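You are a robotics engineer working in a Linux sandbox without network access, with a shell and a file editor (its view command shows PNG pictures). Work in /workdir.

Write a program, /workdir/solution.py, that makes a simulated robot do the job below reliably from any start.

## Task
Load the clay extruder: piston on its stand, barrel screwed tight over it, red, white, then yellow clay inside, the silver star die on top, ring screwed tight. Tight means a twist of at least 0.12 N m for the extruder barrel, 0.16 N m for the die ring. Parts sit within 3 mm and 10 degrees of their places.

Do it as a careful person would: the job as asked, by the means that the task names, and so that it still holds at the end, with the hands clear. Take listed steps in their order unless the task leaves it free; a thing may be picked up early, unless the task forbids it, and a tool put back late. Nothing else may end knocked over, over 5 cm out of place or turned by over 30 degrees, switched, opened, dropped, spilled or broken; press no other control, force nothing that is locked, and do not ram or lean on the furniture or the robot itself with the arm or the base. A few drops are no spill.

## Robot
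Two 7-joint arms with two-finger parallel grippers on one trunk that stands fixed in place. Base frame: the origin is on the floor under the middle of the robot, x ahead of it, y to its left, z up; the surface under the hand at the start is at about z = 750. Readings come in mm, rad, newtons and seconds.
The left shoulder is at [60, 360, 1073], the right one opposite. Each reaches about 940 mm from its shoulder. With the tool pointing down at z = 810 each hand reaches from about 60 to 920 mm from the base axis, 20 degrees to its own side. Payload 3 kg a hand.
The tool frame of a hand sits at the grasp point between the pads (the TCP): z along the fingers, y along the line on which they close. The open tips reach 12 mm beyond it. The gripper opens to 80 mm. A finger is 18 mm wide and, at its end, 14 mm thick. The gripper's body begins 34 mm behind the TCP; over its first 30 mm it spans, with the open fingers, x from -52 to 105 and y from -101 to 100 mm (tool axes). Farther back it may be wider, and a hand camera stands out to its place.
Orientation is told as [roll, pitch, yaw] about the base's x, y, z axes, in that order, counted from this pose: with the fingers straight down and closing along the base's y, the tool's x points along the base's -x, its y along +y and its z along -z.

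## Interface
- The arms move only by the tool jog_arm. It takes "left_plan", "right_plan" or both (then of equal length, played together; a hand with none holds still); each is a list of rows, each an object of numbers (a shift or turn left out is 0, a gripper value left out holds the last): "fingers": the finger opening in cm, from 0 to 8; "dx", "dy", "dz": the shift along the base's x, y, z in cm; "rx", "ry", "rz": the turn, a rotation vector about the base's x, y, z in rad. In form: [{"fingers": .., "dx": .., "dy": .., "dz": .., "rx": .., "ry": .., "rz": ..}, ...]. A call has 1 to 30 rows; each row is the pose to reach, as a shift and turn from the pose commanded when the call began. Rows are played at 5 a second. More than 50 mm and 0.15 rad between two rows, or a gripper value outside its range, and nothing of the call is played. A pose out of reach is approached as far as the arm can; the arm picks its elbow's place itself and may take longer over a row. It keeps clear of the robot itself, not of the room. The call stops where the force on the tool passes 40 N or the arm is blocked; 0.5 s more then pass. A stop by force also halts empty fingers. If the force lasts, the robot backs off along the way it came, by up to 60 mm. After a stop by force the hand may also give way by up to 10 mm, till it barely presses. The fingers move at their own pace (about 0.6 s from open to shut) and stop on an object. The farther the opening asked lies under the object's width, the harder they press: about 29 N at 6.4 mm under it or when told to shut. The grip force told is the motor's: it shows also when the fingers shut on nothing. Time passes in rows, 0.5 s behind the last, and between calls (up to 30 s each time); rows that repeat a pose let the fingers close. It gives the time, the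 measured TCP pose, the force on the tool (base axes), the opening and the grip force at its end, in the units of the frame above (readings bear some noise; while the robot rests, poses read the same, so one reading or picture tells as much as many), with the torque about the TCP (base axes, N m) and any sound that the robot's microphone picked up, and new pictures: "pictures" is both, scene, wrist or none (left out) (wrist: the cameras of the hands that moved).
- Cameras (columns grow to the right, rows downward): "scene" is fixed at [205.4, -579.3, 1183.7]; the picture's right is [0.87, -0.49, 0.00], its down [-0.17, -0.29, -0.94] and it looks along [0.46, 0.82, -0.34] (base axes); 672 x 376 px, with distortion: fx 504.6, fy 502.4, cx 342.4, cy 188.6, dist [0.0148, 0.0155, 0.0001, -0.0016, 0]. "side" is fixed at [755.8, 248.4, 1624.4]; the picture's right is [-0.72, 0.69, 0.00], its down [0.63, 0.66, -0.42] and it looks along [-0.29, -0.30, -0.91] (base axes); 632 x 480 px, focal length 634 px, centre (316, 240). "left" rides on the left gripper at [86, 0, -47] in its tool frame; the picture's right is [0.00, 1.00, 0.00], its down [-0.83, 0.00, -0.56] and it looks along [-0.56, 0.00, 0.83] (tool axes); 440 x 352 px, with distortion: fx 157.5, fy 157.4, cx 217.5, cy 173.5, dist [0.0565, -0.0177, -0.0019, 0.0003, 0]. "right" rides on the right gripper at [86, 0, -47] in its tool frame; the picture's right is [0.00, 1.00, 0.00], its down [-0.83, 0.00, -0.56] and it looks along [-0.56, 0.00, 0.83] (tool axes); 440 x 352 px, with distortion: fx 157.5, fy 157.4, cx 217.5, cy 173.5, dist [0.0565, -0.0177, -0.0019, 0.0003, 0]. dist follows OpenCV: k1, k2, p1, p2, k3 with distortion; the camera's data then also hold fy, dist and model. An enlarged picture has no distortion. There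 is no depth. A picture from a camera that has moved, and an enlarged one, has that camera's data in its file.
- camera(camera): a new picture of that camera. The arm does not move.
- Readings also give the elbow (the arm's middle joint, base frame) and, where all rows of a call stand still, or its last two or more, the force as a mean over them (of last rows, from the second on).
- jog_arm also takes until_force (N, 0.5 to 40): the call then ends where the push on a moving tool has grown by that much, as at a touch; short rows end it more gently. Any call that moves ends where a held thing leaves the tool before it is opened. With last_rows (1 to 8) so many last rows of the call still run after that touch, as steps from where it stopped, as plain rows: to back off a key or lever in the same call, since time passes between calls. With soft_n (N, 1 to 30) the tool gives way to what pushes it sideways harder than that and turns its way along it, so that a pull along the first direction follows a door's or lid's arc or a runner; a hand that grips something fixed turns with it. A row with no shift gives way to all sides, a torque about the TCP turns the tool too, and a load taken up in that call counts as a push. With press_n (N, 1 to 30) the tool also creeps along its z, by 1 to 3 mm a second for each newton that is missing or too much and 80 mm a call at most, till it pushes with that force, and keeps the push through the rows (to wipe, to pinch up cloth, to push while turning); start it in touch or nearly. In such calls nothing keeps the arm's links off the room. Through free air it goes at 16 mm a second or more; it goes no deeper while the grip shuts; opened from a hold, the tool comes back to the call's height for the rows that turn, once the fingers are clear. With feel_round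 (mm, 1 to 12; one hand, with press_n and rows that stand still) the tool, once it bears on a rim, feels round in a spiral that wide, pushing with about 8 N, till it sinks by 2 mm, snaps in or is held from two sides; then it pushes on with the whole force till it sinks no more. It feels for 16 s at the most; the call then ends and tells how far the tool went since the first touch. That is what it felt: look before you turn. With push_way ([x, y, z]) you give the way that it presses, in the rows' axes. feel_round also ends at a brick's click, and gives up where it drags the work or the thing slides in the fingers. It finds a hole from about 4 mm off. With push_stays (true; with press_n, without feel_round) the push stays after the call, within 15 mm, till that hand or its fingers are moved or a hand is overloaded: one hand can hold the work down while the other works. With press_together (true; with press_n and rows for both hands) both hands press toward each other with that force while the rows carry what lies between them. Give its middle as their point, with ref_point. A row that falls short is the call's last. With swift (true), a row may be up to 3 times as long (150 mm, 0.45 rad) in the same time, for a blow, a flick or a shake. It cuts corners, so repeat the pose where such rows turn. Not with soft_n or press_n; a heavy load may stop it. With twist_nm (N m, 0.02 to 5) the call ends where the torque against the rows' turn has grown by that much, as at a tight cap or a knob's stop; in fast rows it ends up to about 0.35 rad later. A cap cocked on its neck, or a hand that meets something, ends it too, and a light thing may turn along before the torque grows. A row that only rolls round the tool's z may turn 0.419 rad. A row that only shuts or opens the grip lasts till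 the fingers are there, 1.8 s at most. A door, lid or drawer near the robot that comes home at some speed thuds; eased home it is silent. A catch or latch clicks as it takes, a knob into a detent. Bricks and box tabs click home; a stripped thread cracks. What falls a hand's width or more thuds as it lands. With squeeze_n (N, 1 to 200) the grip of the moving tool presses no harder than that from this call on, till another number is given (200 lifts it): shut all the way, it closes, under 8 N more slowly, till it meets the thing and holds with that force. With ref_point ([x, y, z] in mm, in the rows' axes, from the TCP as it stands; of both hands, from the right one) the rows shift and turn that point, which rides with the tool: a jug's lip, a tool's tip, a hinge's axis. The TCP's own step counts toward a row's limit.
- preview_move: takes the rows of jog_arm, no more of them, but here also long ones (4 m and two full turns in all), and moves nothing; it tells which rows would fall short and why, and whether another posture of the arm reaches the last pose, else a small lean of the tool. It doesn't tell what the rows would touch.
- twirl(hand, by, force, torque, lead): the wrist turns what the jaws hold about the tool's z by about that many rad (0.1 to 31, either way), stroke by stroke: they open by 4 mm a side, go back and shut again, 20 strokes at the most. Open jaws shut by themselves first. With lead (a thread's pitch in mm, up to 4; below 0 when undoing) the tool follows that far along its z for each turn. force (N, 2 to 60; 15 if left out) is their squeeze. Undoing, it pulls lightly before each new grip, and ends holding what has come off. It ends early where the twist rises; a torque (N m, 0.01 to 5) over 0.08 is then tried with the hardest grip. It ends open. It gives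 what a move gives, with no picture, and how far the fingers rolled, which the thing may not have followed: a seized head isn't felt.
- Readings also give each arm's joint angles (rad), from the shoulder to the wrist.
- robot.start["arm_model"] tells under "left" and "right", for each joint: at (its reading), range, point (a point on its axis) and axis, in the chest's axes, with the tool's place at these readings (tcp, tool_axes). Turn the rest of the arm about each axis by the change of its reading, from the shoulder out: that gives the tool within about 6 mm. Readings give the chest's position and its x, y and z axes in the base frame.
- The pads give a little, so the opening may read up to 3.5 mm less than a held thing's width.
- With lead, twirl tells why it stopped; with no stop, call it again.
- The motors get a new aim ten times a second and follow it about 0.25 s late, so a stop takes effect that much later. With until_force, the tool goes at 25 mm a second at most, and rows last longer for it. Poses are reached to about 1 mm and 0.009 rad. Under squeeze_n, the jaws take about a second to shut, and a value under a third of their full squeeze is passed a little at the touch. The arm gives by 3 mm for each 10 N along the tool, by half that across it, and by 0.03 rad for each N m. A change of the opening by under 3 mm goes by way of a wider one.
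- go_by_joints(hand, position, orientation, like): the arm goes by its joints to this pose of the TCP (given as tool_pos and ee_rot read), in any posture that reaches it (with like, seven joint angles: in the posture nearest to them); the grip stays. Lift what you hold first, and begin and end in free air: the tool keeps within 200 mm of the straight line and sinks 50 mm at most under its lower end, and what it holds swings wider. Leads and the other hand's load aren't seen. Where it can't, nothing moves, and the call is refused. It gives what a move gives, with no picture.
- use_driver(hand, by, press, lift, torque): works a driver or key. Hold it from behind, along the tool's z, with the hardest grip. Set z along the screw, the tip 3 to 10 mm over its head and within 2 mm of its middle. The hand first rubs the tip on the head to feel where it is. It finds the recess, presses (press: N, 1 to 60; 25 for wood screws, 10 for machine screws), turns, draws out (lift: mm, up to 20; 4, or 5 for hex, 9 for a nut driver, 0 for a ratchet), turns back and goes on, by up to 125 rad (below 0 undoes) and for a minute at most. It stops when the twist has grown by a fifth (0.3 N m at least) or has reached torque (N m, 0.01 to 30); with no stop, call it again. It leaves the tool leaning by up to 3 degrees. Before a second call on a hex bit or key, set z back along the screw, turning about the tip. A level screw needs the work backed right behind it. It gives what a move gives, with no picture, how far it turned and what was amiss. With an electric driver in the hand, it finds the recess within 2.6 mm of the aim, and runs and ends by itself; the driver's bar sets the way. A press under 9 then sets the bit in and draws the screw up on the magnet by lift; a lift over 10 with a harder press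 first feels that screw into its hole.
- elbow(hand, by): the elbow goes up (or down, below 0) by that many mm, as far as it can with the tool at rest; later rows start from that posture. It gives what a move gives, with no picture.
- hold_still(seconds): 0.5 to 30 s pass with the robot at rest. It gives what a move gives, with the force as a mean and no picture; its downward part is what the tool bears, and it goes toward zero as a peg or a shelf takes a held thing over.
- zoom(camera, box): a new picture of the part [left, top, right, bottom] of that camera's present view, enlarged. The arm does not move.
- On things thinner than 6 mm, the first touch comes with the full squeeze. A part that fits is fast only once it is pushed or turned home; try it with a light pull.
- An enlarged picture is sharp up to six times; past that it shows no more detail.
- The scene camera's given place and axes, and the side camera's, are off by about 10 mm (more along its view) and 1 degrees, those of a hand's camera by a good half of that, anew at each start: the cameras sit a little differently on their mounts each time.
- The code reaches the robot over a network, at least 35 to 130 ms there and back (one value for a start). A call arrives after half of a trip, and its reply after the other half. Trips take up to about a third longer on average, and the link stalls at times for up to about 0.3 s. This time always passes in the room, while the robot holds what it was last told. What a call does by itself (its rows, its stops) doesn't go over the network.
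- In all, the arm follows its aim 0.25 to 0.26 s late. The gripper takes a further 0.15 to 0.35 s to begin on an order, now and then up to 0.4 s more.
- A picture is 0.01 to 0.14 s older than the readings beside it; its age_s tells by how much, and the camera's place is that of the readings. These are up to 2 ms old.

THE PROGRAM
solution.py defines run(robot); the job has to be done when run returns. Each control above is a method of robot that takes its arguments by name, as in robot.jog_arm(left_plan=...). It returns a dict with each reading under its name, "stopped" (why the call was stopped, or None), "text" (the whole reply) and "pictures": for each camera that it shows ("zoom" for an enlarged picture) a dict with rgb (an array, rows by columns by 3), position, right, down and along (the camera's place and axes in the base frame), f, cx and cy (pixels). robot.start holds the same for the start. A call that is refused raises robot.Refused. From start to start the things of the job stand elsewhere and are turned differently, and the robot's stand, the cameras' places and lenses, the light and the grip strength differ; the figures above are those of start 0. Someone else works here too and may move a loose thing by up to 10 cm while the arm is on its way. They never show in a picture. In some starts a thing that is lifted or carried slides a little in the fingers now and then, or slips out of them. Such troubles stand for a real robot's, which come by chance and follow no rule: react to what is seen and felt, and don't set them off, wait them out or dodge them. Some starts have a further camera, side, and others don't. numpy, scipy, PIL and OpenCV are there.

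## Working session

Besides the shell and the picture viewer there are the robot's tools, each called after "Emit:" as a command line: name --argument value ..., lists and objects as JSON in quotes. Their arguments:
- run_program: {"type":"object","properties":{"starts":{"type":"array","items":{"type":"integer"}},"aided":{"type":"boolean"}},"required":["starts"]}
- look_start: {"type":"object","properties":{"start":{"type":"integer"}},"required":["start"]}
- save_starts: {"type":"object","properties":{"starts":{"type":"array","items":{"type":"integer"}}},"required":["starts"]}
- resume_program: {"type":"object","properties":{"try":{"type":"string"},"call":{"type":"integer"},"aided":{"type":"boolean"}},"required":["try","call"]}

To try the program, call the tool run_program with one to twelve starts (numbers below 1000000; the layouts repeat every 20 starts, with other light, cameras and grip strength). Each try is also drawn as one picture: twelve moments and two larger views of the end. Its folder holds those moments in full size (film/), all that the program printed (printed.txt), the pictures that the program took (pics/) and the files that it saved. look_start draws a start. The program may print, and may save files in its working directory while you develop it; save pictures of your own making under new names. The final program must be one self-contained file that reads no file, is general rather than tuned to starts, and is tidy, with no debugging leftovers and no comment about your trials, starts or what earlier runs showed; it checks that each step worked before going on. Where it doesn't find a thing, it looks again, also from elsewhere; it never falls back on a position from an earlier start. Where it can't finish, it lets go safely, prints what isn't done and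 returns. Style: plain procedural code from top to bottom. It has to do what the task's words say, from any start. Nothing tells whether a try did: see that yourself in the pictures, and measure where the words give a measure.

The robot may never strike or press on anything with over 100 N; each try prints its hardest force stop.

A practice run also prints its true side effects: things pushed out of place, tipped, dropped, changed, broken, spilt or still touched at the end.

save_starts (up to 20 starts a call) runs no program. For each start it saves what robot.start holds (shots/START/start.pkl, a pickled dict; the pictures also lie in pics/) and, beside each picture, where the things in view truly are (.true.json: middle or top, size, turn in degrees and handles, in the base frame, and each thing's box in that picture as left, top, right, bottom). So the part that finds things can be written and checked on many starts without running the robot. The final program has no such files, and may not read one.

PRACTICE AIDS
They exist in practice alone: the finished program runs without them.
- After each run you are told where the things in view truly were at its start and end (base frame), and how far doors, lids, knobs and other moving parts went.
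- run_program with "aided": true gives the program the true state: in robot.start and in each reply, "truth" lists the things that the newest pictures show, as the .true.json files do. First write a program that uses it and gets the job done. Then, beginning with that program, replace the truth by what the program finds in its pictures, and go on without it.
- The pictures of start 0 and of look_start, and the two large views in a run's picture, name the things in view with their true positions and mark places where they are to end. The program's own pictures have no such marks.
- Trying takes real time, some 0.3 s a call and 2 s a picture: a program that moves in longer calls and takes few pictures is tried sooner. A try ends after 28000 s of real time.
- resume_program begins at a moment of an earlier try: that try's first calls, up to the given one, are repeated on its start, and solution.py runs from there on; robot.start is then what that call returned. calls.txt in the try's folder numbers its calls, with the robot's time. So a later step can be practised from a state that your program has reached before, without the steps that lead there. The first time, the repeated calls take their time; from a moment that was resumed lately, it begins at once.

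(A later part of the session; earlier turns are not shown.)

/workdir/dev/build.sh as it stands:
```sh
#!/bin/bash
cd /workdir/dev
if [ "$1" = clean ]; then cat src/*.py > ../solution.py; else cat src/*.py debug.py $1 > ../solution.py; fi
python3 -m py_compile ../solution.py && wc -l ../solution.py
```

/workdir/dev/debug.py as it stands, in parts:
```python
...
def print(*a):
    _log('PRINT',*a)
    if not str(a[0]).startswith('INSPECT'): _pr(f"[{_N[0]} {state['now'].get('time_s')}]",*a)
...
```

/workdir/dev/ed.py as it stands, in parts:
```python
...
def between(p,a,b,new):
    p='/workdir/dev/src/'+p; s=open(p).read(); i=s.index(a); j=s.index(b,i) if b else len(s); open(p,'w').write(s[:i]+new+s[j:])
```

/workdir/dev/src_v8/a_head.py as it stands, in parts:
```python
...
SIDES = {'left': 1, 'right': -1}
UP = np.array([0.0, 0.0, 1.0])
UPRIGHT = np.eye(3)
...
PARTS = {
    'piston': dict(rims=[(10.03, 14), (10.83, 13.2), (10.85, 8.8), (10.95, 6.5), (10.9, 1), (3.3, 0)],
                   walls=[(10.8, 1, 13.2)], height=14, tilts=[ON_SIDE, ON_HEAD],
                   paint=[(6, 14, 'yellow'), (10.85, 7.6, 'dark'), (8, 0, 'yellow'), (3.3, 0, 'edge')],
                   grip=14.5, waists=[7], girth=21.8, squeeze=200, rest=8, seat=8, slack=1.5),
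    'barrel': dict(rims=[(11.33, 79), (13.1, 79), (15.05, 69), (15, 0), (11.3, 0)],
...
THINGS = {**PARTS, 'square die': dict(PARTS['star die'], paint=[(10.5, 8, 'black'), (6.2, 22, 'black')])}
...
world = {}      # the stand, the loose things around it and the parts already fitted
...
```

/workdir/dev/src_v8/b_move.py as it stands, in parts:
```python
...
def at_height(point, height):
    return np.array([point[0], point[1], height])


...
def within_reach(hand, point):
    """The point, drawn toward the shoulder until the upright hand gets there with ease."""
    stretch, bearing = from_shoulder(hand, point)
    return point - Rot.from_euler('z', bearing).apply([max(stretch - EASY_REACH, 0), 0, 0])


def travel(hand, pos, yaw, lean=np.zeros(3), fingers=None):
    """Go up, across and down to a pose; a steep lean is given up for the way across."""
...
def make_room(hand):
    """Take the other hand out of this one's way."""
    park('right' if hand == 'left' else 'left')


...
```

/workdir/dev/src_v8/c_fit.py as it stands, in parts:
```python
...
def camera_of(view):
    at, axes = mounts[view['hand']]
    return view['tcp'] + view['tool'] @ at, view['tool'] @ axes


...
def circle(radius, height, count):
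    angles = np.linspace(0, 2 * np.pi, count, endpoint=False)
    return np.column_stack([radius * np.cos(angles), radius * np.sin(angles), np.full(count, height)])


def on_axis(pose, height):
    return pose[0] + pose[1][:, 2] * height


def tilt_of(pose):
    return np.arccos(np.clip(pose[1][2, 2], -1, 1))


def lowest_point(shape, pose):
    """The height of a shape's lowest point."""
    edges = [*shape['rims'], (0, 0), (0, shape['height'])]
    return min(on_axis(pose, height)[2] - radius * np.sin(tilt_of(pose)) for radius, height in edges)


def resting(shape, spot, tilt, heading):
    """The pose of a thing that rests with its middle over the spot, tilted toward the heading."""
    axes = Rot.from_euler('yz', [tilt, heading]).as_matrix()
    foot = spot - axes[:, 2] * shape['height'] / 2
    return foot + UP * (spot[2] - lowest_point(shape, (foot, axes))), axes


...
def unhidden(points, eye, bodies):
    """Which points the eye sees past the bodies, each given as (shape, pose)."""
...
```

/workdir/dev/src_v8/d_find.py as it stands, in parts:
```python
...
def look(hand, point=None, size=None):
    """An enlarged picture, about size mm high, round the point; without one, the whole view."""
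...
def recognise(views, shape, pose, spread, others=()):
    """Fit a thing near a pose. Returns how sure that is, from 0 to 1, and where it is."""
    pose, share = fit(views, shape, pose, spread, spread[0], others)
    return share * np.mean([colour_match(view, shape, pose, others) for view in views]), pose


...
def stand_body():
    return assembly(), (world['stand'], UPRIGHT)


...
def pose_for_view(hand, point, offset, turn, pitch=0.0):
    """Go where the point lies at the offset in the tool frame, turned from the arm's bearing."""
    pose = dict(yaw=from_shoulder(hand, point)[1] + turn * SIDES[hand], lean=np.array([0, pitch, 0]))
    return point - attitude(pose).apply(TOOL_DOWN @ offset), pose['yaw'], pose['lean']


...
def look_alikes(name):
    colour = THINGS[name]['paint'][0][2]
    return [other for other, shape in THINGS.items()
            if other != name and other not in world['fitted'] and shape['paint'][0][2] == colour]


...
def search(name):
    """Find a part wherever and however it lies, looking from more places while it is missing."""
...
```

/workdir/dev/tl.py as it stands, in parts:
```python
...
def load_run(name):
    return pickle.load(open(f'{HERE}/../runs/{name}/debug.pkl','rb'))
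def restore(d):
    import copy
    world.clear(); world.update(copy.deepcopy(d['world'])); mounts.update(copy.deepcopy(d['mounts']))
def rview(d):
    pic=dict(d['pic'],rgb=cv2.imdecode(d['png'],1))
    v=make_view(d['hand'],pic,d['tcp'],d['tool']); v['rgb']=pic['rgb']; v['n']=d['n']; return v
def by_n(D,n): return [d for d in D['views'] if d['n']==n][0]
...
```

```bash
cd /workdir/dev; python3 - <<'E'
from ed import *
between('d_find.py','def examine(','def table_grid','''def examine(views, shape, spot, others=()):
    """Like recognise, for a part that may rest in any posture at this spot or near it."""
    results = [recognise(views, shape, resting(shape, spot, *posture), spread, others)
               for posture in postures(shape) for spread in ((7, 4, 0.2), (12 + shape['height'] / 3, 8, 0.2))]
    score, pose = max(results, key=lambda result: result[0])
    upright = recognise(views, shape, (pose[0], UPRIGHT), (3, 3, 0), others)
    return upright if tilt_of(pose) < 0.2 and upright[0] > score - 0.08 else (score, pose)


''')
between('d_find.py','def study(','def search','''def verdict(views, name, spot):
    """The part's pose if the views that have the spot in sight show it there, and nothing that suits better."""
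    part, patch = PARTS[name], spot + circle(6, 10, 8)
    around = [stand_body()] + [(THINGS[other], pose) for other, pose in world['loose'].items()
                               if other != name and np.linalg.norm(pose[0] - spot) > 20]
    views = [view for view in views if unhidden(patch, camera_of(view)[0], around).mean() > 0.5] or views
    score, pose = examine(views, part, spot, [stand_body()])
    middle = at_height(on_axis(pose, part['height'] / 2), lowest_point(part, pose))
    rivals = [recognise(views, THINGS[other], (middle, UPRIGHT), (20, 0, 0), [stand_body()])
              for other in look_alikes(name)]
    overlapping = [rival for rival, (foot, _) in rivals if np.linalg.norm(foot - middle) < 18]
    return pose if score > max([0.45, *overlapping]) else None


def study(name, spot):
    """Look at a spot from three places, none of them behind the stand. Returns the part's pose if it is there."""
    hand, views = 'left' if spot[1] > world['stand'][1] else 'right', []
    make_room(hand)
    for offset in ((-50, 0, 220), (40, 110 * SIDES[hand], 220), (86, 0, 220)):
        pos, yaw, lean = pose_for_view(hand, spot, offset, -1.75)
        pos[0] = min(pos[0], world['area'][1][0])
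        travel(hand, within_reach(hand, pos), yaw, lean)
        views.append(look(hand, spot + 10 * UP, 110 + PARTS[name]['height']))
    return verdict(views, name, spot)


''')
E
cat > t33.py <<'E'
# regression of study verdicts on recorded views
from tl import *
import re
TN={'piston':'piston','barrel':'barrel','star die':'star die','ring':'die ring','red clay':'red','white clay':'white','yellow clay':'yellow'}
for run in sys.argv[1:]:
    D=load_run(run); L=open(f'../runs/{run}/log.txt').read().split('\n'); ex=None; seen={}
    for l in L:
        m=re.search(r'examine (\[[\d, ]+\]) .* q ([\d.]+)',l)
        if m: ex=eval(m[1]),m[2]
        m=re.search(r'STUDY (.*?) \[(.*?)\] -> (.*)',l)
        if not m: continue
        name=m[1]; spot=np.array([float(x) for x in m[2].split()])
        key=name,tuple((spot[:2]/12).round()); seen[key]=seen.get(key,0)+1
        if seen[key]>2: continue
        ds=[by_n(D,n) for n in ex[0]]; restore(ds[-1]); vs=[rview(d) for d in ds]
        tr=[t for d in ds for t in d['truth'] or [] if TN[name] in t['name']]
        near=bool(tr) and np.linalg.norm((tr[0]['centre']-spot)[:2])<45
        if not near and float(ex[1])<0.25: continue
        e0=examine; Q=[]
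        def examine(*a):
            r=e0(*a); Q.append((r[0],len(a[0]))); return r
        t=time.time(); p=verdict(vs,name,spot); examine=e0
        err=None if p is None or not tr else (np.round(on_axis(p,PARTS[name]['height']/2)-tr[0]['centre'],1).tolist(),round(np.degrees(tilt_of(p))),tr[0].get('tilt'))
        print(run,ex[0][0],name,'NEAR' if near else 'far ','old',ex[1],m[3]!='None','new',round(Q[0][0],2),Q[0][1],p is not None,err,round(time.time()-t,1),flush=True)
E
(python3 t33.py 038_start230 038_start220 038_start226 038_start227 038_start228 > /tmp/a.txt 2>&1 & python3 t33.py 038_start232 038_start229 038_start231 038_start233 038_start234 > /tmp/b.txt 2>&1; wait); cat /tmp/a.txt /tmp/b.txt
```

```text
Traceback (most recent call last):
  File "/workdir/dev/t33.py", line 24, in <module>
    print(run,ex[0][0],name,'NEAR' if near else 'far ','old',ex[1],m[3]!='None','new',round(Q[0][0],2),Q[0][1],p is not None,err,round(time.time()-t,1),flush=True)
                                                                                            ~^^^
IndexError: list index out of range
Traceback (most recent call last):
  File "/workdir/dev/t33.py", line 24, in <module>
    print(run,ex[0][0],name,'NEAR' if near else 'far ','old',ex[1],m[3]!='None','new',round(Q[0][0],2),Q[0][1],p is not None,err,round(time.time()-t,1),flush=True)
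                                                                                            ~^^^
IndexError: list index out of range
```

```bash
cd /workdir/dev; sed -i 's/^import re$/import re, tl/; s/        e0=examine; Q=\[\]/        e0=tl.examine; Q=[]/; s/        def examine(\*a):/        def ex2(*a):/; s/t=time.time(); p=verdict(vs,name,spot); examine=e0/t=time.time(); tl.examine=ex2; p=verdict(vs,name,spot); tl.examine=e0/' t33.py
(python3 t33.py 038_start230 038_start220 038_start226 038_start227 038_start228 > /tmp/a.txt 2>&1 & python3 t33.py 038_start232 038_start229 038_start231 038_start233 038_start234 > /tmp/b.txt 2>&1; wait); cat /tmp/a.txt /tmp/b.txt | cut -c5-
```

```text
start230 57 piston NEAR old 0.43 False new 0.69 2 True ([0.1, 0.0, -0.8], 89, 90) 5.2
start230 64 piston far  old 0.5 False new 0.5 3 False None 8.4
start230 78 piston NEAR old 0.42 False new 0.68 2 True ([0.4, 0.3, 0.2], 89, 90) 4.3
start230 85 piston far  old 0.49 False new 0.49 3 False None 8.3
start220 57 piston NEAR old 0.74 True new 0.74 3 True ([-0.2, 0.1, -0.7], 0, 0) 7.2
start220 106 barrel NEAR old 0.74 True new 0.74 3 True ([-0.3, -0.8, -1.8], 90, 90) 8.3
start220 138 barrel NEAR old 0.78 True new 0.78 3 True ([0.1, 0.1, 0.1], 0, 0) 9.3
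start220 261 star die NEAR old 0.93 True new 0.93 3 True ([0.6, -0.6, -0.5], 0, 0) 12.9
start220 314 ring NEAR old 0.81 True new 0.81 3 True ([-0.1, -0.2, -0.7], 0, 0) 8.0
start226 58 piston NEAR old 0.72 True new 0.72 3 True ([0.1, 0.5, 0.0], 0, 0) 6.4
start226 108 barrel NEAR old 0.78 True new 0.78 3 True ([0.1, -0.4, -0.4], 109, 108) 9.7
start226 140 barrel NEAR old 0.85 True new 0.85 3 True ([-0.2, -1.1, -0.4], 0, 0) 9.4
start226 263 star die NEAR old 0.62 True new 0.64 3 True ([-0.0, 1.0, -0.3], 112, 114) 11.5
start226 295 star die NEAR old 0.92 True new 0.92 3 True ([0.3, 0.7, -0.1], 0, 0) 12.5
start226 341 ring NEAR old 0.85 True new 0.85 3 True ([-0.1, -0.7, -0.1], 0, 0) 8.6
start227 57 piston NEAR old 0.72 True new 0.72 3 True ([-0.5, 0.1, 0.5], 0, 0) 6.8
start227 202 star die NEAR old 0.92 True new 0.92 3 True ([-0.5, 0.8, 0.4], 0, 0) 12.6
start227 253 ring NEAR old 0.84 True new 0.84 3 True ([-0.5, -0.0, 0.2], 0, 0) 7.5
start228 61 piston far  old 0.4 False new 0.4 3 False None 5.5
start228 75 piston far  old 0.44 False new 0.44 3 False None 6.0
start232 60 piston NEAR old 0.79 True new 0.79 3 True ([0.3, 0.6, -1.2], 0, 0) 7.5
start232 110 barrel NEAR old 0.74 True new 0.74 3 True ([0.7, 1.4, -0.5], 90, 90) 9.3
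start232 144 barrel NEAR old 0.82 True new 0.82 3 True ([0.4, -0.4, -0.6], 0, 0) 9.1
start232 265 star die NEAR old 0.37 False new 0.7 3 True ([-0.5, -0.7, -1.0], 113, 114) 12.2
start232 297 star die NEAR old 0.36 False new 0.68 3 True ([-0.3, -0.7, -1.8], 112, 114) 13.4
start232 317 star die NEAR old 0.2 False new 0.18 3 False None 15.5
start232 370 star die far  old 0.28 False new 0.24 3 False None 12.8
start232 445 star die far  old 0.25 False new 0.3 3 False None 14.6
start232 509 star die far  old 0.25 False new 0.24 3 False None 13.4
start232 524 star die far  old 0.26 False new 0.28 3 False None 14.6
start232 565 star die far  old 0.27 False new 0.29 3 False None 13.1
start232 598 star die far  old 0.25 False new 0.26 3 False None 13.1
start229 60 piston NEAR old 0.73 True new 0.73 3 True ([-1.0, 1.4, 0.3], 176, 180) 5.9
start229 92 piston NEAR old 0.61 True new 0.62 3 True ([-1.6, -0.1, 0.6], 91, 90) 5.4
start229 122 piston NEAR old 0.7 True new 0.7 3 True ([-1.6, -0.2, 0.7], 0, 0) 5.7
start229 172 barrel NEAR old 0.57 True new 0.57 3 True ([-1.5, -0.2, 0.1], 89, 91) 7.0
start229 203 barrel NEAR old 0.84 True new 0.84 3 True ([-1.1, -0.2, 1.3], 0, 0) 7.5
start229 327 star die NEAR old 0.94 True new 0.94 3 True ([-1.0, 1.0, 0.6], 0, 0) 9.5
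start229 379 ring NEAR old 0.78 True new 0.78 3 True ([-1.6, -0.7, 0.8], 0, 0) 7.9
start231 59 piston NEAR old 0.63 True new 0.64 3 True ([-0.1, 0.6, 1.0], 0, 0) 5.7
start231 110 barrel NEAR old 0.79 True new 0.79 3 True ([0.1, -0.4, -0.1], 0, 0) 7.0
start231 232 star die NEAR old 0.91 True new 0.91 3 True ([-0.4, 0.1, -0.1], 0, 0) 9.5
start231 286 ring NEAR old 0.77 True new 0.77 3 True ([-0.1, -0.3, 0.1], 0, 0) 6.5
start233 56 piston NEAR old 0.74 True new 0.74 3 True ([0.0, 0.2, -0.1], 0, 0) 5.7
start233 87 piston NEAR old 0.66 True new 0.65 3 True ([-0.7, 0.5, -1.0], 0, 0) 5.7
start233 135 barrel NEAR old 0.76 True new 0.76 3 True ([0.9, -0.6, -0.9], 89, 89) 8.0
start233 167 barrel NEAR old 0.64 True new 0.64 3 True ([0.4, 0.0, -1.8], 90, 90) 7.7
start233 199 barrel NEAR old 0.79 True new 0.79 3 True ([0.8, 0.1, -0.5], 0, 0) 7.4
start233 326 star die NEAR old 0.9 True new 0.9 3 True ([0.1, -0.2, -0.6], 0, 0) 10.6
start233 372 ring NEAR old 0.82 True new 0.82 3 True ([0.4, 0.1, -0.5], 0, 0) 7.9
start234 57 piston NEAR old 0.83 True new 0.83 3 True ([1.0, -1.2, -0.0], 0, 0) 5.6
start234 107 barrel NEAR old 0.83 True new 0.83 3 True ([0.3, -1.1, 0.7], 0, 0) 7.7
start234 228 star die NEAR old 0.89 True new 0.89 3 True ([-0.2, 0.8, -0.6], 0, 0) 9.9
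start234 275 ring NEAR old 0.85 True new 0.85 3 True ([-0.6, 1.0, -0.3], 0, 0) 6.8
```

```bash
cd /workdir/dev; cp -r src src_v9; ./build.sh clean; cd ..; awk 'length>120{print FILENAME":"NR": "length}' solution.py; grep -n "truth\|open(\|pickle\|start 0\|debug\|TODO" solution.py; python3 -m pyflakes solution.py 2>&1 | head; python3 - <<'E'
import ast,re
s=open('/workdir/solution.py').read(); t=ast.parse(s)
names=[n.name for n in t.body if isinstance(n,(ast.FunctionDef,ast.ClassDef))]
for n in t.body:
    if isinstance(n,ast.Assign):
        for x in ast.walk(n.targets[0]):
            if isinstance(x,ast.Name): names.append(x.id)
for n in names:
    c=len(re.findall(r'\b'+n+r'\b',s))
    if c<2: print('unused',n)
for f in t.body:
    if isinstance(f,ast.FunctionDef):
        st={x.id for x in ast.walk(f) if isinstance(x,ast.Name) and isinstance(x.ctx,ast.Store)}|{a.arg for a in f.args.args}
        ld={x.id for x in ast.walk(f) if isinstance(x,ast.Name) and isinstance(x.ctx,ast.Load)}
        if st-ld-{'_'}: print(f.name,st-ld)
E
```

```text
1294 ../solution.py
python3.13: No module named pyflakes
unused run
```

Emit:
run_program --starts '[300,301,302,303,304,305,306,307,308,309]'

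```text
start 300: the program ran to its end; ended at 377 s after 211 calls; force stops 0; side effects: none; picture: runs/039_start300/film.png
truly, at the start (base frame, mm): piston middle [739.0, 104.0, 766.0], turned 81.0 degrees; clay slug middle [601.0, 109.0, 767.0], turned -100.0 degrees; clay slug middle [594.0, -111.0, 767.0], turned -56.0 degrees; clay slug middle [664.0, 182.0, 767.0], turned -147.0 degrees; star die middle [698.0, -138.0, 770.0], turned -134.0 degrees; extruder barrel middle [597.0, 32.0, 798.0], turned -24.0 degrees; die ring middle [599.0, 188.0, 766.0], turned -43.0 degrees; square die middle [635.0, -148.0, 770.0], turned -90.0 degrees; notebook middle [615.0, 385.0, 756.0], turned 7.0 degrees; extruder stand middle [705.0, 20.0, 809.0], turned -90.0 degrees; clay work board middle [670.0, 20.0, 754.0], turned -90.0 degrees; scale power key middle [781.0, -324.0, 772.0], slid to -0.0 (shut 0.0, open 2.0); scale tare key middle [778.0, -418.0, 772.0], slid to -0.0 (shut 0.0, open 2.0)
truly, at the end (base frame, mm): piston middle [701.0, 19.0, 859.0], turned 42.0 degrees; clay slug middle [701.0, 19.0, 874.0], turned -122.0 degrees; clay slug middle [701.0, 19.0, 890.0], turned -52.0 degrees; clay slug middle [701.0, 19.0, 906.0], turned -140.0 degrees; star die middle [701.0, 19.0, 928.0], turned -125.0 degrees; extruder barrel middle [701.0, 19.0, 884.0], turned -18.0 degrees; die ring middle [701.0, 19.0, 922.0], turned -60.0 degrees; notebook middle [615.0, 385.0, 756.0], turned 7.0 degrees; scale tare key middle [778.0, -418.0, 772.0], slid to -0.0 (shut 0.0, open 2.0); scale power key middle [781.0, -324.0, 772.0], slid to -0.0 (shut 0.0, open 2.0); square die middle [636.0, -148.0, 770.0], turned -90.0 degrees; unbaked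 clay toadstool middle [850.0, 400.0, 782.0], turned -70.0 degrees; digital scale middle [848.0, -373.0, 762.0], turned -92.0 degrees; baking tile middle [850.0, 400.0, 753.0], turned -87.0 degrees; catalyst bottle cap middle [900.0, -545.0, 854.0], turned -105.0 degrees
truly, parts that move: scale power key slides from 0 (shut) to 2 (open) mm: -0 at the start, -0 to -0 on the way, -0 at the end; scale tare key slides from 0 (shut) to 2 (open) mm: -0 at the start, -0 to -0 on the way, -0 at the end; top pedestal drawer slides from 0 (shut) to 455 (open) mm: 0 at the start, 0 to 0 on the way, 0 at the end
The extruder is loaded.

start 301: the program ran to its end; ended at 441 s after 244 calls; force stops 0; side effects: none; picture: runs/039_start301/film.png
truly, at the start (base frame, mm): piston middle [605.0, -49.0, 766.0], turned -86.0 degrees; clay slug middle [658.0, -124.0, 767.0], turned -112.0 degrees; clay slug middle [592.0, -124.0, 767.0], turned -20.0 degrees; clay slug middle [606.0, 15.0, 767.0], turned -6.0 degrees; star die middle [678.0, -174.0, 770.0], turned -72.0 degrees; extruder barrel middle [666.0, 84.0, 798.0], turned 104.0 degrees; die ring middle [744.0, 96.0, 766.0], turned -4.0 degrees; notebook middle [615.0, 335.0, 756.0], turned 7.0 degrees; square die middle [635.0, -198.0, 770.0], turned -90.0 degrees; extruder stand middle [705.0, -30.0, 809.0], turned -90.0 degrees; microfibre cloth middle [865.0, 168.0, 761.0], its own corners [[789.0, 251.0, 753.0], [785.0, 241.0, 759.0], [773.0, 236.0, 762.0], [795.0, 252.0, 770.0]], 27% lying open; unbaked clay toadstool middle [850.0, 350.0, 782.0], turned -70.0 degrees; clay work board middle [670.0, -30.0, 754.0], turned -90.0 degrees; baking tile middle [850.0, 350.0, 753.0],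 turned -87.0 degrees
truly, at the end (base frame, mm): piston middle [700.0, -30.0, 859.0], turned -119.0 degrees; clay slug middle [700.0, -30.0, 874.0], turned -61.0 degrees; clay slug middle [700.0, -31.0, 890.0], turned -13.0 degrees; clay slug middle [700.0, -31.0, 906.0], turned -3.0 degrees; star die middle [700.0, -30.0, 928.0], turned -71.0 degrees; extruder barrel middle [700.0, -30.0, 884.0], turned 97.0 degrees; die ring middle [700.0, -30.0, 922.0], turned -16.0 degrees; notebook middle [615.0, 335.0, 756.0], turned 7.0 degrees; square die middle [635.0, -198.0, 770.0], turned -90.0 degrees; scale power key middle [781.0, -374.0, 772.0], slid to -0.0 (shut 0.0, open 2.0); scale tare key middle [778.0, -468.0, 772.0], slid to -0.0 (shut 0.0, open 2.0); unbaked clay toadstool middle [850.0, 350.0, 782.0], turned -70.0 degrees; digital scale middle [848.0, -423.0, 762.0], turned -92.0 degrees; baking tile middle [850.0, 350.0, 753.0], turned -87.0 degrees
truly, parts that move: top pedestal drawer slides from 0 (shut) to 455 (open) mm: 0 at the start, 0 to 0 on the way, 0 at the end; scale power key slides from 0 (shut) to 2 (open) mm: -0 at the start, -0 to -0 on the way, -0 at the end; scale tare key slides from 0 (shut) to 2 (open) mm: -0 at the start, -0 to -0 on the way, -0 at the end
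Setback with the red clay: the red clay is not as it was seen
The extruder is loaded.

start 302: the program ran to its end; ended at 354 s after 204 calls; force stops 0; side effects: none; picture: runs/039_start302/film.png
truly, at the start (base frame, mm): piston middle [593.0, 148.0, 766.0], turned 100.0 degrees; clay slug middle [676.0, 139.0, 767.0], turned -142.0 degrees; clay slug middle [610.0, 23.0, 767.0], turned -144.0 degrees; clay slug middle [720.0, -151.0, 767.0], turned -83.0 degrees; star die middle [621.0, -83.0, 770.0], turned -16.0 degrees; extruder barrel middle [723.0, 131.0, 798.0], turned -112.0 degrees; die ring middle [609.0, 87.0, 766.0], turned 12.0 degrees; square die middle [635.0, -148.0, 770.0], turned -90.0 degrees; notebook middle [615.0, 385.0, 756.0], turned 7.0 degrees; scale power key middle [781.0, -324.0, 772.0], slid to -0.0 (shut 0.0, open 2.0); scale tare key middle [778.0, -418.0, 772.0], slid to -0.0 (shut 0.0, open 2.0); digital scale middle [848.0, -373.0, 762.0], turned -92.0 degrees; extruder stand middle [705.0, 20.0, 809.0], turned -90.0 degrees; clay work board middle [670.0, 20.0, 754.0], turned -90.0 degrees
truly, at the end (base frame, mm): piston middle [701.0, 19.0, 859.0], turned 100.0 degrees; clay slug middle [701.0, 19.0, 874.0], turned -143.0 degrees; clay slug middle [700.0, 20.0, 890.0], turned -157.0 degrees; clay slug middle [701.0, 19.0, 906.0], turned -83.0 degrees; star die middle [701.0, 19.0, 928.0], turned -2.0 degrees; extruder barrel middle [701.0, 19.0, 884.0], turned -113.0 degrees; die ring middle [701.0, 19.0, 922.0], turned -42.0 degrees; notebook middle [615.0, 385.0, 756.0], turned 7.0 degrees; scale tare key middle [778.0, -418.0, 772.0], slid to -0.0 (shut 0.0, open 2.0); scale power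 key middle [781.0, -324.0, 772.0], slid to -0.0 (shut 0.0, open 2.0); square die middle [635.0, -148.0, 770.0], turned -90.0 degrees; unbaked clay toadstool middle [850.0, 400.0, 782.0], turned -70.0 degrees; digital scale middle [848.0, -373.0, 762.0], turned -92.0 degrees; baking tile middle [850.0, 400.0, 753.0], turned -87.0 degrees
truly, parts that move: scale power key slides from 0 (shut) to 2 (open) mm: -0 at the start, -0 to -0 on the way, -0 at the end; scale tare key slides from 0 (shut) to 2 (open) mm: -0 at the start, -0 to -0 on the way, -0 at the end; top pedestal drawer slides from 0 (shut) to 455 (open) mm: 0 at the start, 0 to 0 on the way, 0 at the end
The extruder is loaded.

start 303: the program ran to its end; ended at 420 s after 238 calls; force stops 0; side effects: none; picture: runs/039_start303/film.png
truly, at the start (base frame, mm): piston middle [606.0, 47.0, 766.0], turned 68.0 degrees; clay slug middle [694.0, -71.0, 767.0], turned -12.0 degrees; clay slug middle [617.0, -11.0, 767.0], turned -164.0 degrees; clay slug middle [622.0, -70.0, 767.0], turned 131.0 degrees; star die middle [727.0, -128.0, 770.0], turned -158.0 degrees; extruder barrel middle [734.0, 170.0, 798.0], turned 36.0 degrees; die ring middle [668.0, 118.0, 766.0], turned 73.0 degrees; square die middle [635.0, -148.0, 770.0], turned -90.0 degrees; notebook middle [615.0, 385.0, 756.0], turned 7.0 degrees; scale power key middle [781.0, -324.0, 772.0], slid to -0.0 (shut 0.0, open 2.0); extruder stand middle [705.0, 20.0, 809.0], turned -90.0 degrees; clay work board middle [670.0, 20.0, 754.0], turned -90.0 degrees
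truly, at the end (base frame, mm): piston middle [700.0, 19.0, 859.0], turned 98.0 degrees; clay slug middle [699.0, 19.0, 874.0], turned 19.0 degrees; clay slug middle [699.0, 19.0, 890.0], turned -171.0 degrees; clay slug middle [700.0, 19.0, 906.0], turned 156.0 degrees; star die middle [699.0, 19.0, 928.0], turned -158.0 degrees; extruder barrel middle [700.0, 19.0, 884.0], turned 37.0 degrees; die ring middle [700.0, 19.0, 922.0], turned 41.0 degrees; notebook middle [615.0, 385.0, 756.0], turned 7.0 degrees; scale tare key middle [778.0, -418.0, 772.0], slid to -0.0 (shut 0.0, open 2.0); scale power key middle [781.0, -324.0, 772.0], slid to -0.0 (shut 0.0, open 2.0); square die middle [635.0, -149.0, 770.0], turned -90.0 degrees; unbaked clay toadstool middle [850.0, 400.0, 782.0], turned -70.0 degrees; digital scale middle [848.0, -373.0, 762.0], turned -92.0 degrees; baking tile middle [850.0, 400.0, 753.0], turned -87.0 degrees
truly, parts that move: scale power key slides from 0 (shut) to 2 (open) mm: -0 at the start, -0 to -0 on the way, -0 at the end; scale tare key slides from 0 (shut) to 2 (open) mm: -0 at the start, -0 to -0 on the way, -0 at the end; top pedestal drawer slides from 0 (shut) to 455 (open) mm: 0 at the start, 0 to 0 on the way, 0 at the end
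Setback with the red clay: the red clay is not as it was seen
The extruder is loaded.

start 304: the program ran to its end; ended at 465 s after 258 calls; force stops 0; side effects: none; picture: runs/039_start304/film.png
truly, at the start (base frame, mm): piston middle [595.0, -129.0, 766.0], turned -85.0 degrees; clay slug middle [632.0, -3.0, 767.0], turned 18.0 degrees; clay slug middle [603.0, -45.0, 767.0], turned 32.0 degrees; clay slug middle [621.0, 39.0, 767.0], turned -145.0 degrees; star die middle [729.0, -156.0, 770.0], turned -122.0 degrees; extruder barrel middle [604.0, 103.0, 798.0], turned -85.0 degrees; die ring middle [670.0, 188.0, 766.0], turned -90.0 degrees; square die middle [635.0, -148.0, 770.0], turned -90.0 degrees; scale power key middle [781.0, -324.0, 772.0], slid to -0.0 (shut 0.0, open 2.0); notebook middle [615.0, 385.0, 756.0], turned 7.0 degrees; scale tare key middle [778.0, -417.0, 772.0], slid to -0.0 (shut 0.0, open 2.0); extruder stand middle [705.0, 20.0, 809.0], turned -90.0 degrees; clay work board middle [670.0, 20.0, 754.0], turned -90.0 degrees; digital scale middle [849.0, -373.0, 762.0], turned -92.0 degrees
truly, at the end (base frame, mm): piston middle [700.0, 19.0, 859.0], turned -49.0 degrees; clay slug middle [700.0, 20.0, 874.0], turned -13.0 degrees; clay slug middle [700.0, 18.0, 890.0], turned 72.0 degrees; clay slug middle [700.0, 19.0, 906.0], turned 131.0 degrees; star die middle [700.0, 19.0, 928.0], turned -126.0 degrees; extruder barrel middle [700.0, 19.0, 884.0], turned -109.0 degrees; die ring middle [700.0, 19.0, 922.0], turned -104.0 degrees; notebook middle [615.0, 385.0, 756.0], turned 7.0 degrees; scale tare key middle [778.0, -417.0, 772.0], slid to -0.0 (shut 0.0, open 2.0); scale power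 key middle [781.0, -324.0, 772.0], slid to -0.0 (shut 0.0, open 2.0); square die middle [635.0, -148.0, 770.0], turned -90.0 degrees; unbaked clay toadstool middle [850.0, 400.0, 782.0], turned -70.0 degrees; digital scale middle [849.0, -373.0, 762.0], turned -92.0 degrees; baking tile middle [850.0, 400.0, 753.0], turned -87.0 degrees; catalyst bottle cap middle [900.0, -545.0, 854.0], turned -105.0 degrees
truly, parts that move: scale power key slides from 0 (shut) to 2 (open) mm: -0 at the start, -0 to -0 on the way, -0 at the end; scale tare key slides from 0 (shut) to 2 (open) mm: -0 at the start, -0 to -0 on the way, -0 at the end; top pedestal drawer slides from 0 (shut) to 455 (open) mm: 0 at the start, 0 to 0 on the way, 0 at the end
Setback with the piston: the piston is not as it was seen
The extruder is loaded.

start 305: the program ran to its end; ended at 397 s after 224 calls; force stops 0; side effects: none; picture: runs/039_start305/film.png
truly, at the start (base frame, mm): piston middle [733.0, 173.0, 766.0], turned 6.0 degrees; clay slug middle [738.0, -150.0, 767.0], turned -81.0 degrees; clay slug middle [612.0, 34.0, 767.0], turned 57.0 degrees; clay slug middle [613.0, -7.0, 767.0], turned 9.0 degrees; star die middle [700.0, -148.0, 770.0], turned -90.0 degrees; extruder barrel middle [670.0, 132.0, 798.0], turned 77.0 degrees; die ring middle [607.0, 151.0, 766.0], turned 77.0 degrees; square die middle [635.0, -148.0, 770.0], turned -90.0 degrees; notebook middle [615.0, 385.0, 756.0], turned 7.0 degrees; scale power key middle [781.0, -324.0, 772.0], slid to -0.0 (shut 0.0, open 2.0); extruder stand middle [705.0, 20.0, 809.0], turned -90.0 degrees; clay work board middle [670.0, 20.0, 754.0], turned -90.0 degrees; unbaked clay toadstool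 middle [850.0, 400.0, 782.0], turned -70.0 degrees
truly, at the end (base frame, mm): piston middle [700.0, 20.0, 859.0], turned 65.0 degrees; clay slug middle [699.0, 19.0, 874.0], turned -105.0 degrees; clay slug middle [700.0, 20.0, 890.0], turned 56.0 degrees; clay slug middle [700.0, 19.0, 906.0], turned 6.0 degrees; star die middle [699.0, 20.0, 928.0], turned -93.0 degrees; extruder barrel middle [700.0, 20.0, 884.0], turned 77.0 degrees; die ring middle [700.0, 20.0, 922.0], turned 63.0 degrees; notebook middle [615.0, 385.0, 756.0], turned 7.0 degrees; scale power key middle [781.0, -324.0, 772.0], slid to -0.0 (shut 0.0, open 2.0); square die middle [635.0, -148.0, 770.0], turned -90.0 degrees; unbaked clay toadstool middle [850.0, 400.0, 782.0], turned -70.0 degrees; digital scale middle [848.0, -373.0, 762.0], turned -92.0 degrees; baking tile middle [850.0, 400.0, 753.0], turned -87.0 degrees
truly, parts that move: scale power key slides from 0 (shut) to 2 (open) mm: -0 at the start, -0 to -0 on the way, -0 at the end; top pedestal drawer slides from 0 (shut) to 455 (open) mm: 0 at the start, 0 to 0 on the way, 0 at the end
The extruder is loaded.

start 306: the program ran to its end; ended at 339 s after 204 calls; force stops 0; side effects: none; picture: runs/039_start306/film.png
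truly, at the start (base frame, mm): piston middle [683.0, -246.0, 766.0], turned -39.0 degrees; clay slug middle [606.0, -141.0, 767.0], turned -127.0 degrees; clay slug middle [682.0, -195.0, 767.0], turned 69.0 degrees; clay slug middle [600.0, 42.0, 767.0], turned 8.0 degrees; star die middle [618.0, -28.0, 770.0], turned 69.0 degrees; extruder barrel middle [675.0, 31.0, 798.0], turned 40.0 degrees; die ring middle [635.0, 93.0, 766.0], turned 143.0 degrees; notebook middle [615.0, 285.0, 756.0], turned 7.0 degrees; extruder stand middle [705.0, -80.0, 809.0], turned -90.0 degrees; square die middle [635.0, -248.0, 770.0], turned -90.0 degrees; clay work board middle [670.0, -80.0, 754.0], turned -90.0 degrees; microfibre cloth middle [865.0, 118.0, 761.0], its own corners [[789.0, 201.0, 753.0], [785.0, 191.0, 759.0], [773.0, 186.0, 762.0], [795.0, 202.0, 770.0]], 27% lying open; unbaked clay toadstool middle [850.0, 300.0, 782.0], turned -70.0 degrees; baking tile middle [850.0, 300.0, 753.0], turned -87.0 degrees
truly, at the end (base frame, mm): piston middle [699.0, -79.0, 859.0], turned -45.0 degrees; clay slug middle [699.0, -79.0, 874.0], turned -93.0 degrees; clay slug middle [699.0, -80.0, 890.0], turned 68.0 degrees; clay slug middle [699.0, -79.0, 906.0], turned 6.0 degrees; star die middle [699.0, -79.0, 928.0], turned 78.0 degrees; extruder barrel middle [699.0, -79.0, 884.0], turned 35.0 degrees; die ring middle [699.0, -79.0, 922.0], turned 127.0 degrees; notebook middle [615.0, 285.0, 756.0], turned 7.0 degrees; square die middle [635.0, -248.0, 770.0], turned -90.0 degrees; scale power key middle [781.0, -424.0, 772.0], slid to -0.0 (shut 0.0, open 2.0); scale tare key middle [778.0, -517.0, 772.0], slid to -0.0 (shut 0.0, open 2.0); unbaked clay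 toadstool middle [850.0, 300.0, 782.0], turned -70.0 degrees; digital scale middle [849.0, -473.0, 762.0], turned -92.0 degrees; baking tile middle [850.0, 300.0, 753.0], turned -87.0 degrees; extruder stand middle [704.0, -79.0, 809.0], turned -91.0 degrees
truly, parts that move: top pedestal drawer slides from 0 (shut) to 455 (open) mm: 0 at the start, 0 to 0 on the way, 0 at the end; scale power key slides from 0 (shut) to 2 (open) mm: -0 at the start, -0 to -0 on the way, -0 at the end; scale tare key slides from 0 (shut) to 2 (open) mm: -0 at the start, -0 to -0 on the way, -0 at the end
The extruder is loaded.

start 307: the program ran to its end; ended at 363 s after 214 calls; force stops 0; side effects: none; picture: runs/039_start307/film.png
truly, at the start (base frame, mm): piston middle [678.0, 191.0, 766.0], turned -101.0 degrees; clay slug middle [625.0, -22.0, 767.0], turned 25.0 degrees; clay slug middle [742.0, -72.0, 767.0], turned -111.0 degrees; clay slug middle [696.0, -142.0, 767.0], turned 35.0 degrees; star die middle [628.0, 66.0, 770.0], turned 162.0 degrees; extruder barrel middle [660.0, -82.0, 798.0], turned 36.0 degrees; die ring middle [619.0, 188.0, 766.0], turned 25.0 degrees; square die middle [635.0, -148.0, 770.0], turned -90.0 degrees; notebook middle [615.0, 385.0, 756.0], turned 7.0 degrees; extruder stand middle [705.0, 20.0, 809.0], turned -90.0 degrees; clay work board middle [670.0, 20.0, 754.0], turned -90.0 degrees
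truly, at the end (base frame, mm): piston middle [700.0, 21.0, 859.0], turned -101.0 degrees; clay slug middle [699.0, 21.0, 874.0], turned 117.0 degrees; clay slug middle [700.0, 21.0, 890.0], turned -106.0 degrees; clay slug middle [699.0, 21.0, 906.0], turned 33.0 degrees; star die middle [699.0, 21.0, 928.0], turned 66.0 degrees; extruder barrel middle [700.0, 21.0, 884.0], turned 46.0 degrees; die ring middle [700.0, 21.0, 922.0], turned 7.0 degrees; notebook middle [615.0, 385.0, 756.0], turned 7.0 degrees; scale tare key middle [778.0, -418.0, 772.0], slid to -0.0 (shut 0.0, open 2.0); scale power key middle [781.0, -324.0, 772.0], slid to -0.0 (shut 0.0, open 2.0); square die middle [635.0, -148.0, 770.0], turned -90.0 degrees; unbaked clay toadstool middle [850.0, 400.0, 782.0], turned -70.0 degrees; digital scale middle [848.0, -373.0, 762.0], turned -92.0 degrees; baking tile middle [850.0, 400.0, 753.0], turned -87.0 degrees
truly, parts that move: scale tare key slides from 0 (shut) to 2 (open) mm: -0 at the start, -0 to -0 on the way, -0 at the end; scale power key slides from 0 (shut) to 2 (open) mm: -0 at the start, -0 to -0 on the way, -0 at the end; top pedestal drawer slides from 0 (shut) to 455 (open) mm: 0 at the start, 0 to 0 on the way, 0 at the end
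The extruder is loaded.

start 308: the program ran to its end; ended at 363 s after 210 calls; force stops 0; side effects: none; picture: runs/039_start308/film.png
truly, at the start (base frame, mm): piston middle [593.0, 76.0, 766.0], turned -132.0 degrees; clay slug middle [725.0, -135.0, 767.0], turned -90.0 degrees; clay slug middle [624.0, -86.0, 767.0], turned 104.0 degrees; clay slug middle [595.0, -219.0, 767.0], turned -59.0 degrees; star die middle [742.0, -189.0, 770.0], turned 144.0 degrees; extruder barrel middle [729.0, 95.0, 798.0], turned -22.0 degrees; die ring middle [607.0, -19.0, 766.0], turned -155.0 degrees; square die middle [635.0, -198.0, 770.0], turned -90.0 degrees; notebook middle [615.0, 335.0, 756.0], turned 7.0 degrees; extruder stand middle [705.0, -30.0, 809.0], turned -90.0 degrees; clay work board middle [670.0, -30.0, 754.0], turned -90.0 degrees; scale power key middle [781.0, -374.0, 772.0], slid to -0.0 (shut 0.0, open 2.0); unbaked clay toadstool middle [850.0, 350.0, 782.0], turned -70.0 degrees; microfibre cloth middle [865.0, 168.0, 761.0], its own corners [[789.0, 251.0, 753.0], [785.0, 241.0, 759.0], [773.0, 236.0, 762.0], [795.0, 252.0, 770.0]], 27% lying open; baking tile middle [850.0, 350.0, 753.0], turned -87.0 degrees; scale tare key middle [778.0, -468.0, 772.0], slid to -0.0 (shut 0.0, open 2.0)
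truly, at the end (base frame, mm): piston middle [701.0, -31.0, 859.0], turned -127.0 degrees; clay slug middle [701.0, -30.0, 874.0], turned -89.0 degrees; clay slug middle [701.0, -31.0, 890.0], turned -148.0 degrees; clay slug middle [701.0, -30.0, 906.0], turned -89.0 degrees; star die middle [700.0, -30.0, 928.0], turned 144.0 degrees; extruder barrel middle [701.0, -31.0, 884.0], turned -24.0 degrees; die ring middle [701.0, -31.0, 922.0], turned -178.0 degrees; notebook middle [615.0, 335.0, 756.0], turned 7.0 degrees; square die middle [635.0, -198.0, 770.0], turned -90.0 degrees; scale power key middle [781.0, -374.0, 772.0], slid to -0.0 (shut 0.0, open 2.0); unbaked clay toadstool middle [850.0, 350.0, 782.0], turned -70.0 degrees; digital scale middle [848.0, -423.0, 762.0], turned -92.0 degrees; baking tile middle [850.0, 350.0, 753.0], turned -87.0 degrees
truly, parts that move: scale power key slides from 0 (shut) to 2 (open) mm: -0 at the start, -0 to -0 on the way, -0 at the end; scale tare key slides from 0 (shut) to 2 (open) mm: -0 at the start, -0 to -0 on the way, -0 at the end; top pedestal drawer slides from 0 (shut) to 455 (open) mm: 0 at the start, 0 to 0 on the way, 0 at the end
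The extruder is loaded.

start 309: the program ran to its end; ended at 448 s after 246 calls; force stops 0; side effects: none; picture: runs/039_start309/film.png
truly, at the start (base frame, mm): piston middle [685.0, -162.0, 766.0], turned -71.0 degrees; clay slug middle [729.0, 141.0, 767.0], turned -3.0 degrees; clay slug middle [683.0, -110.0, 767.0], turned -87.0 degrees; clay slug middle [598.0, -10.0, 767.0], turned 124.0 degrees; star die middle [630.0, -95.0, 770.0], turned 35.0 degrees; extruder barrel middle [602.0, 53.0, 798.0], turned 20.0 degrees; die ring middle [618.0, 200.0, 766.0], turned -115.0 degrees; square die middle [635.0, -148.0, 770.0], turned -90.0 degrees; notebook middle [615.0, 385.0, 756.0], turned 7.0 degrees; clay work board middle [670.0, 20.0, 754.0], turned -90.0 degrees; extruder stand middle [705.0, 20.0, 809.0], turned -90.0 degrees
truly, at the end (base frame, mm): piston middle [701.0, 19.0, 859.0], turned -67.0 degrees; clay slug middle [701.0, 20.0, 874.0], turned -3.0 degrees; clay slug middle [701.0, 20.0, 890.0], turned -89.0 degrees; clay slug middle [701.0, 20.0, 906.0], turned 117.0 degrees; star die middle [700.0, 19.0, 928.0], turned 39.0 degrees; extruder barrel middle [701.0, 19.0, 884.0], turned -32.0 degrees; die ring middle [701.0, 19.0, 922.0], turned -130.0 degrees; notebook middle [615.0, 385.0, 756.0], turned 7.0 degrees; scale tare key middle [778.0, -418.0, 772.0], slid to -0.0 (shut 0.0, open 2.0); square die middle [635.0, -148.0, 770.0], turned -90.0 degrees; unbaked clay toadstool middle [850.0, 400.0, 782.0], turned -70.0 degrees; digital scale middle [848.0, -373.0, 762.0], turned -92.0 degrees; baking tile middle [850.0, 400.0, 753.0], turned -87.0 degrees
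truly, parts that move: scale power key slides from 0 (shut) to 2 (open) mm: -0 at the start, -0 to -0 on the way, -0 at the end; scale tare key slides from 0 (shut) to 2 (open) mm: -0 at the start, -0 to -0 on the way, -0 at the end; top pedestal drawer slides from 0 (shut) to 455 (open) mm: 0 at the start, 0 to 0 on the way, 0 at the end
Setback with the barrel: stopped in row 8 (left hand): the held thing left the tool; the commanded pose is now the measured one
The extruder is loaded.
```

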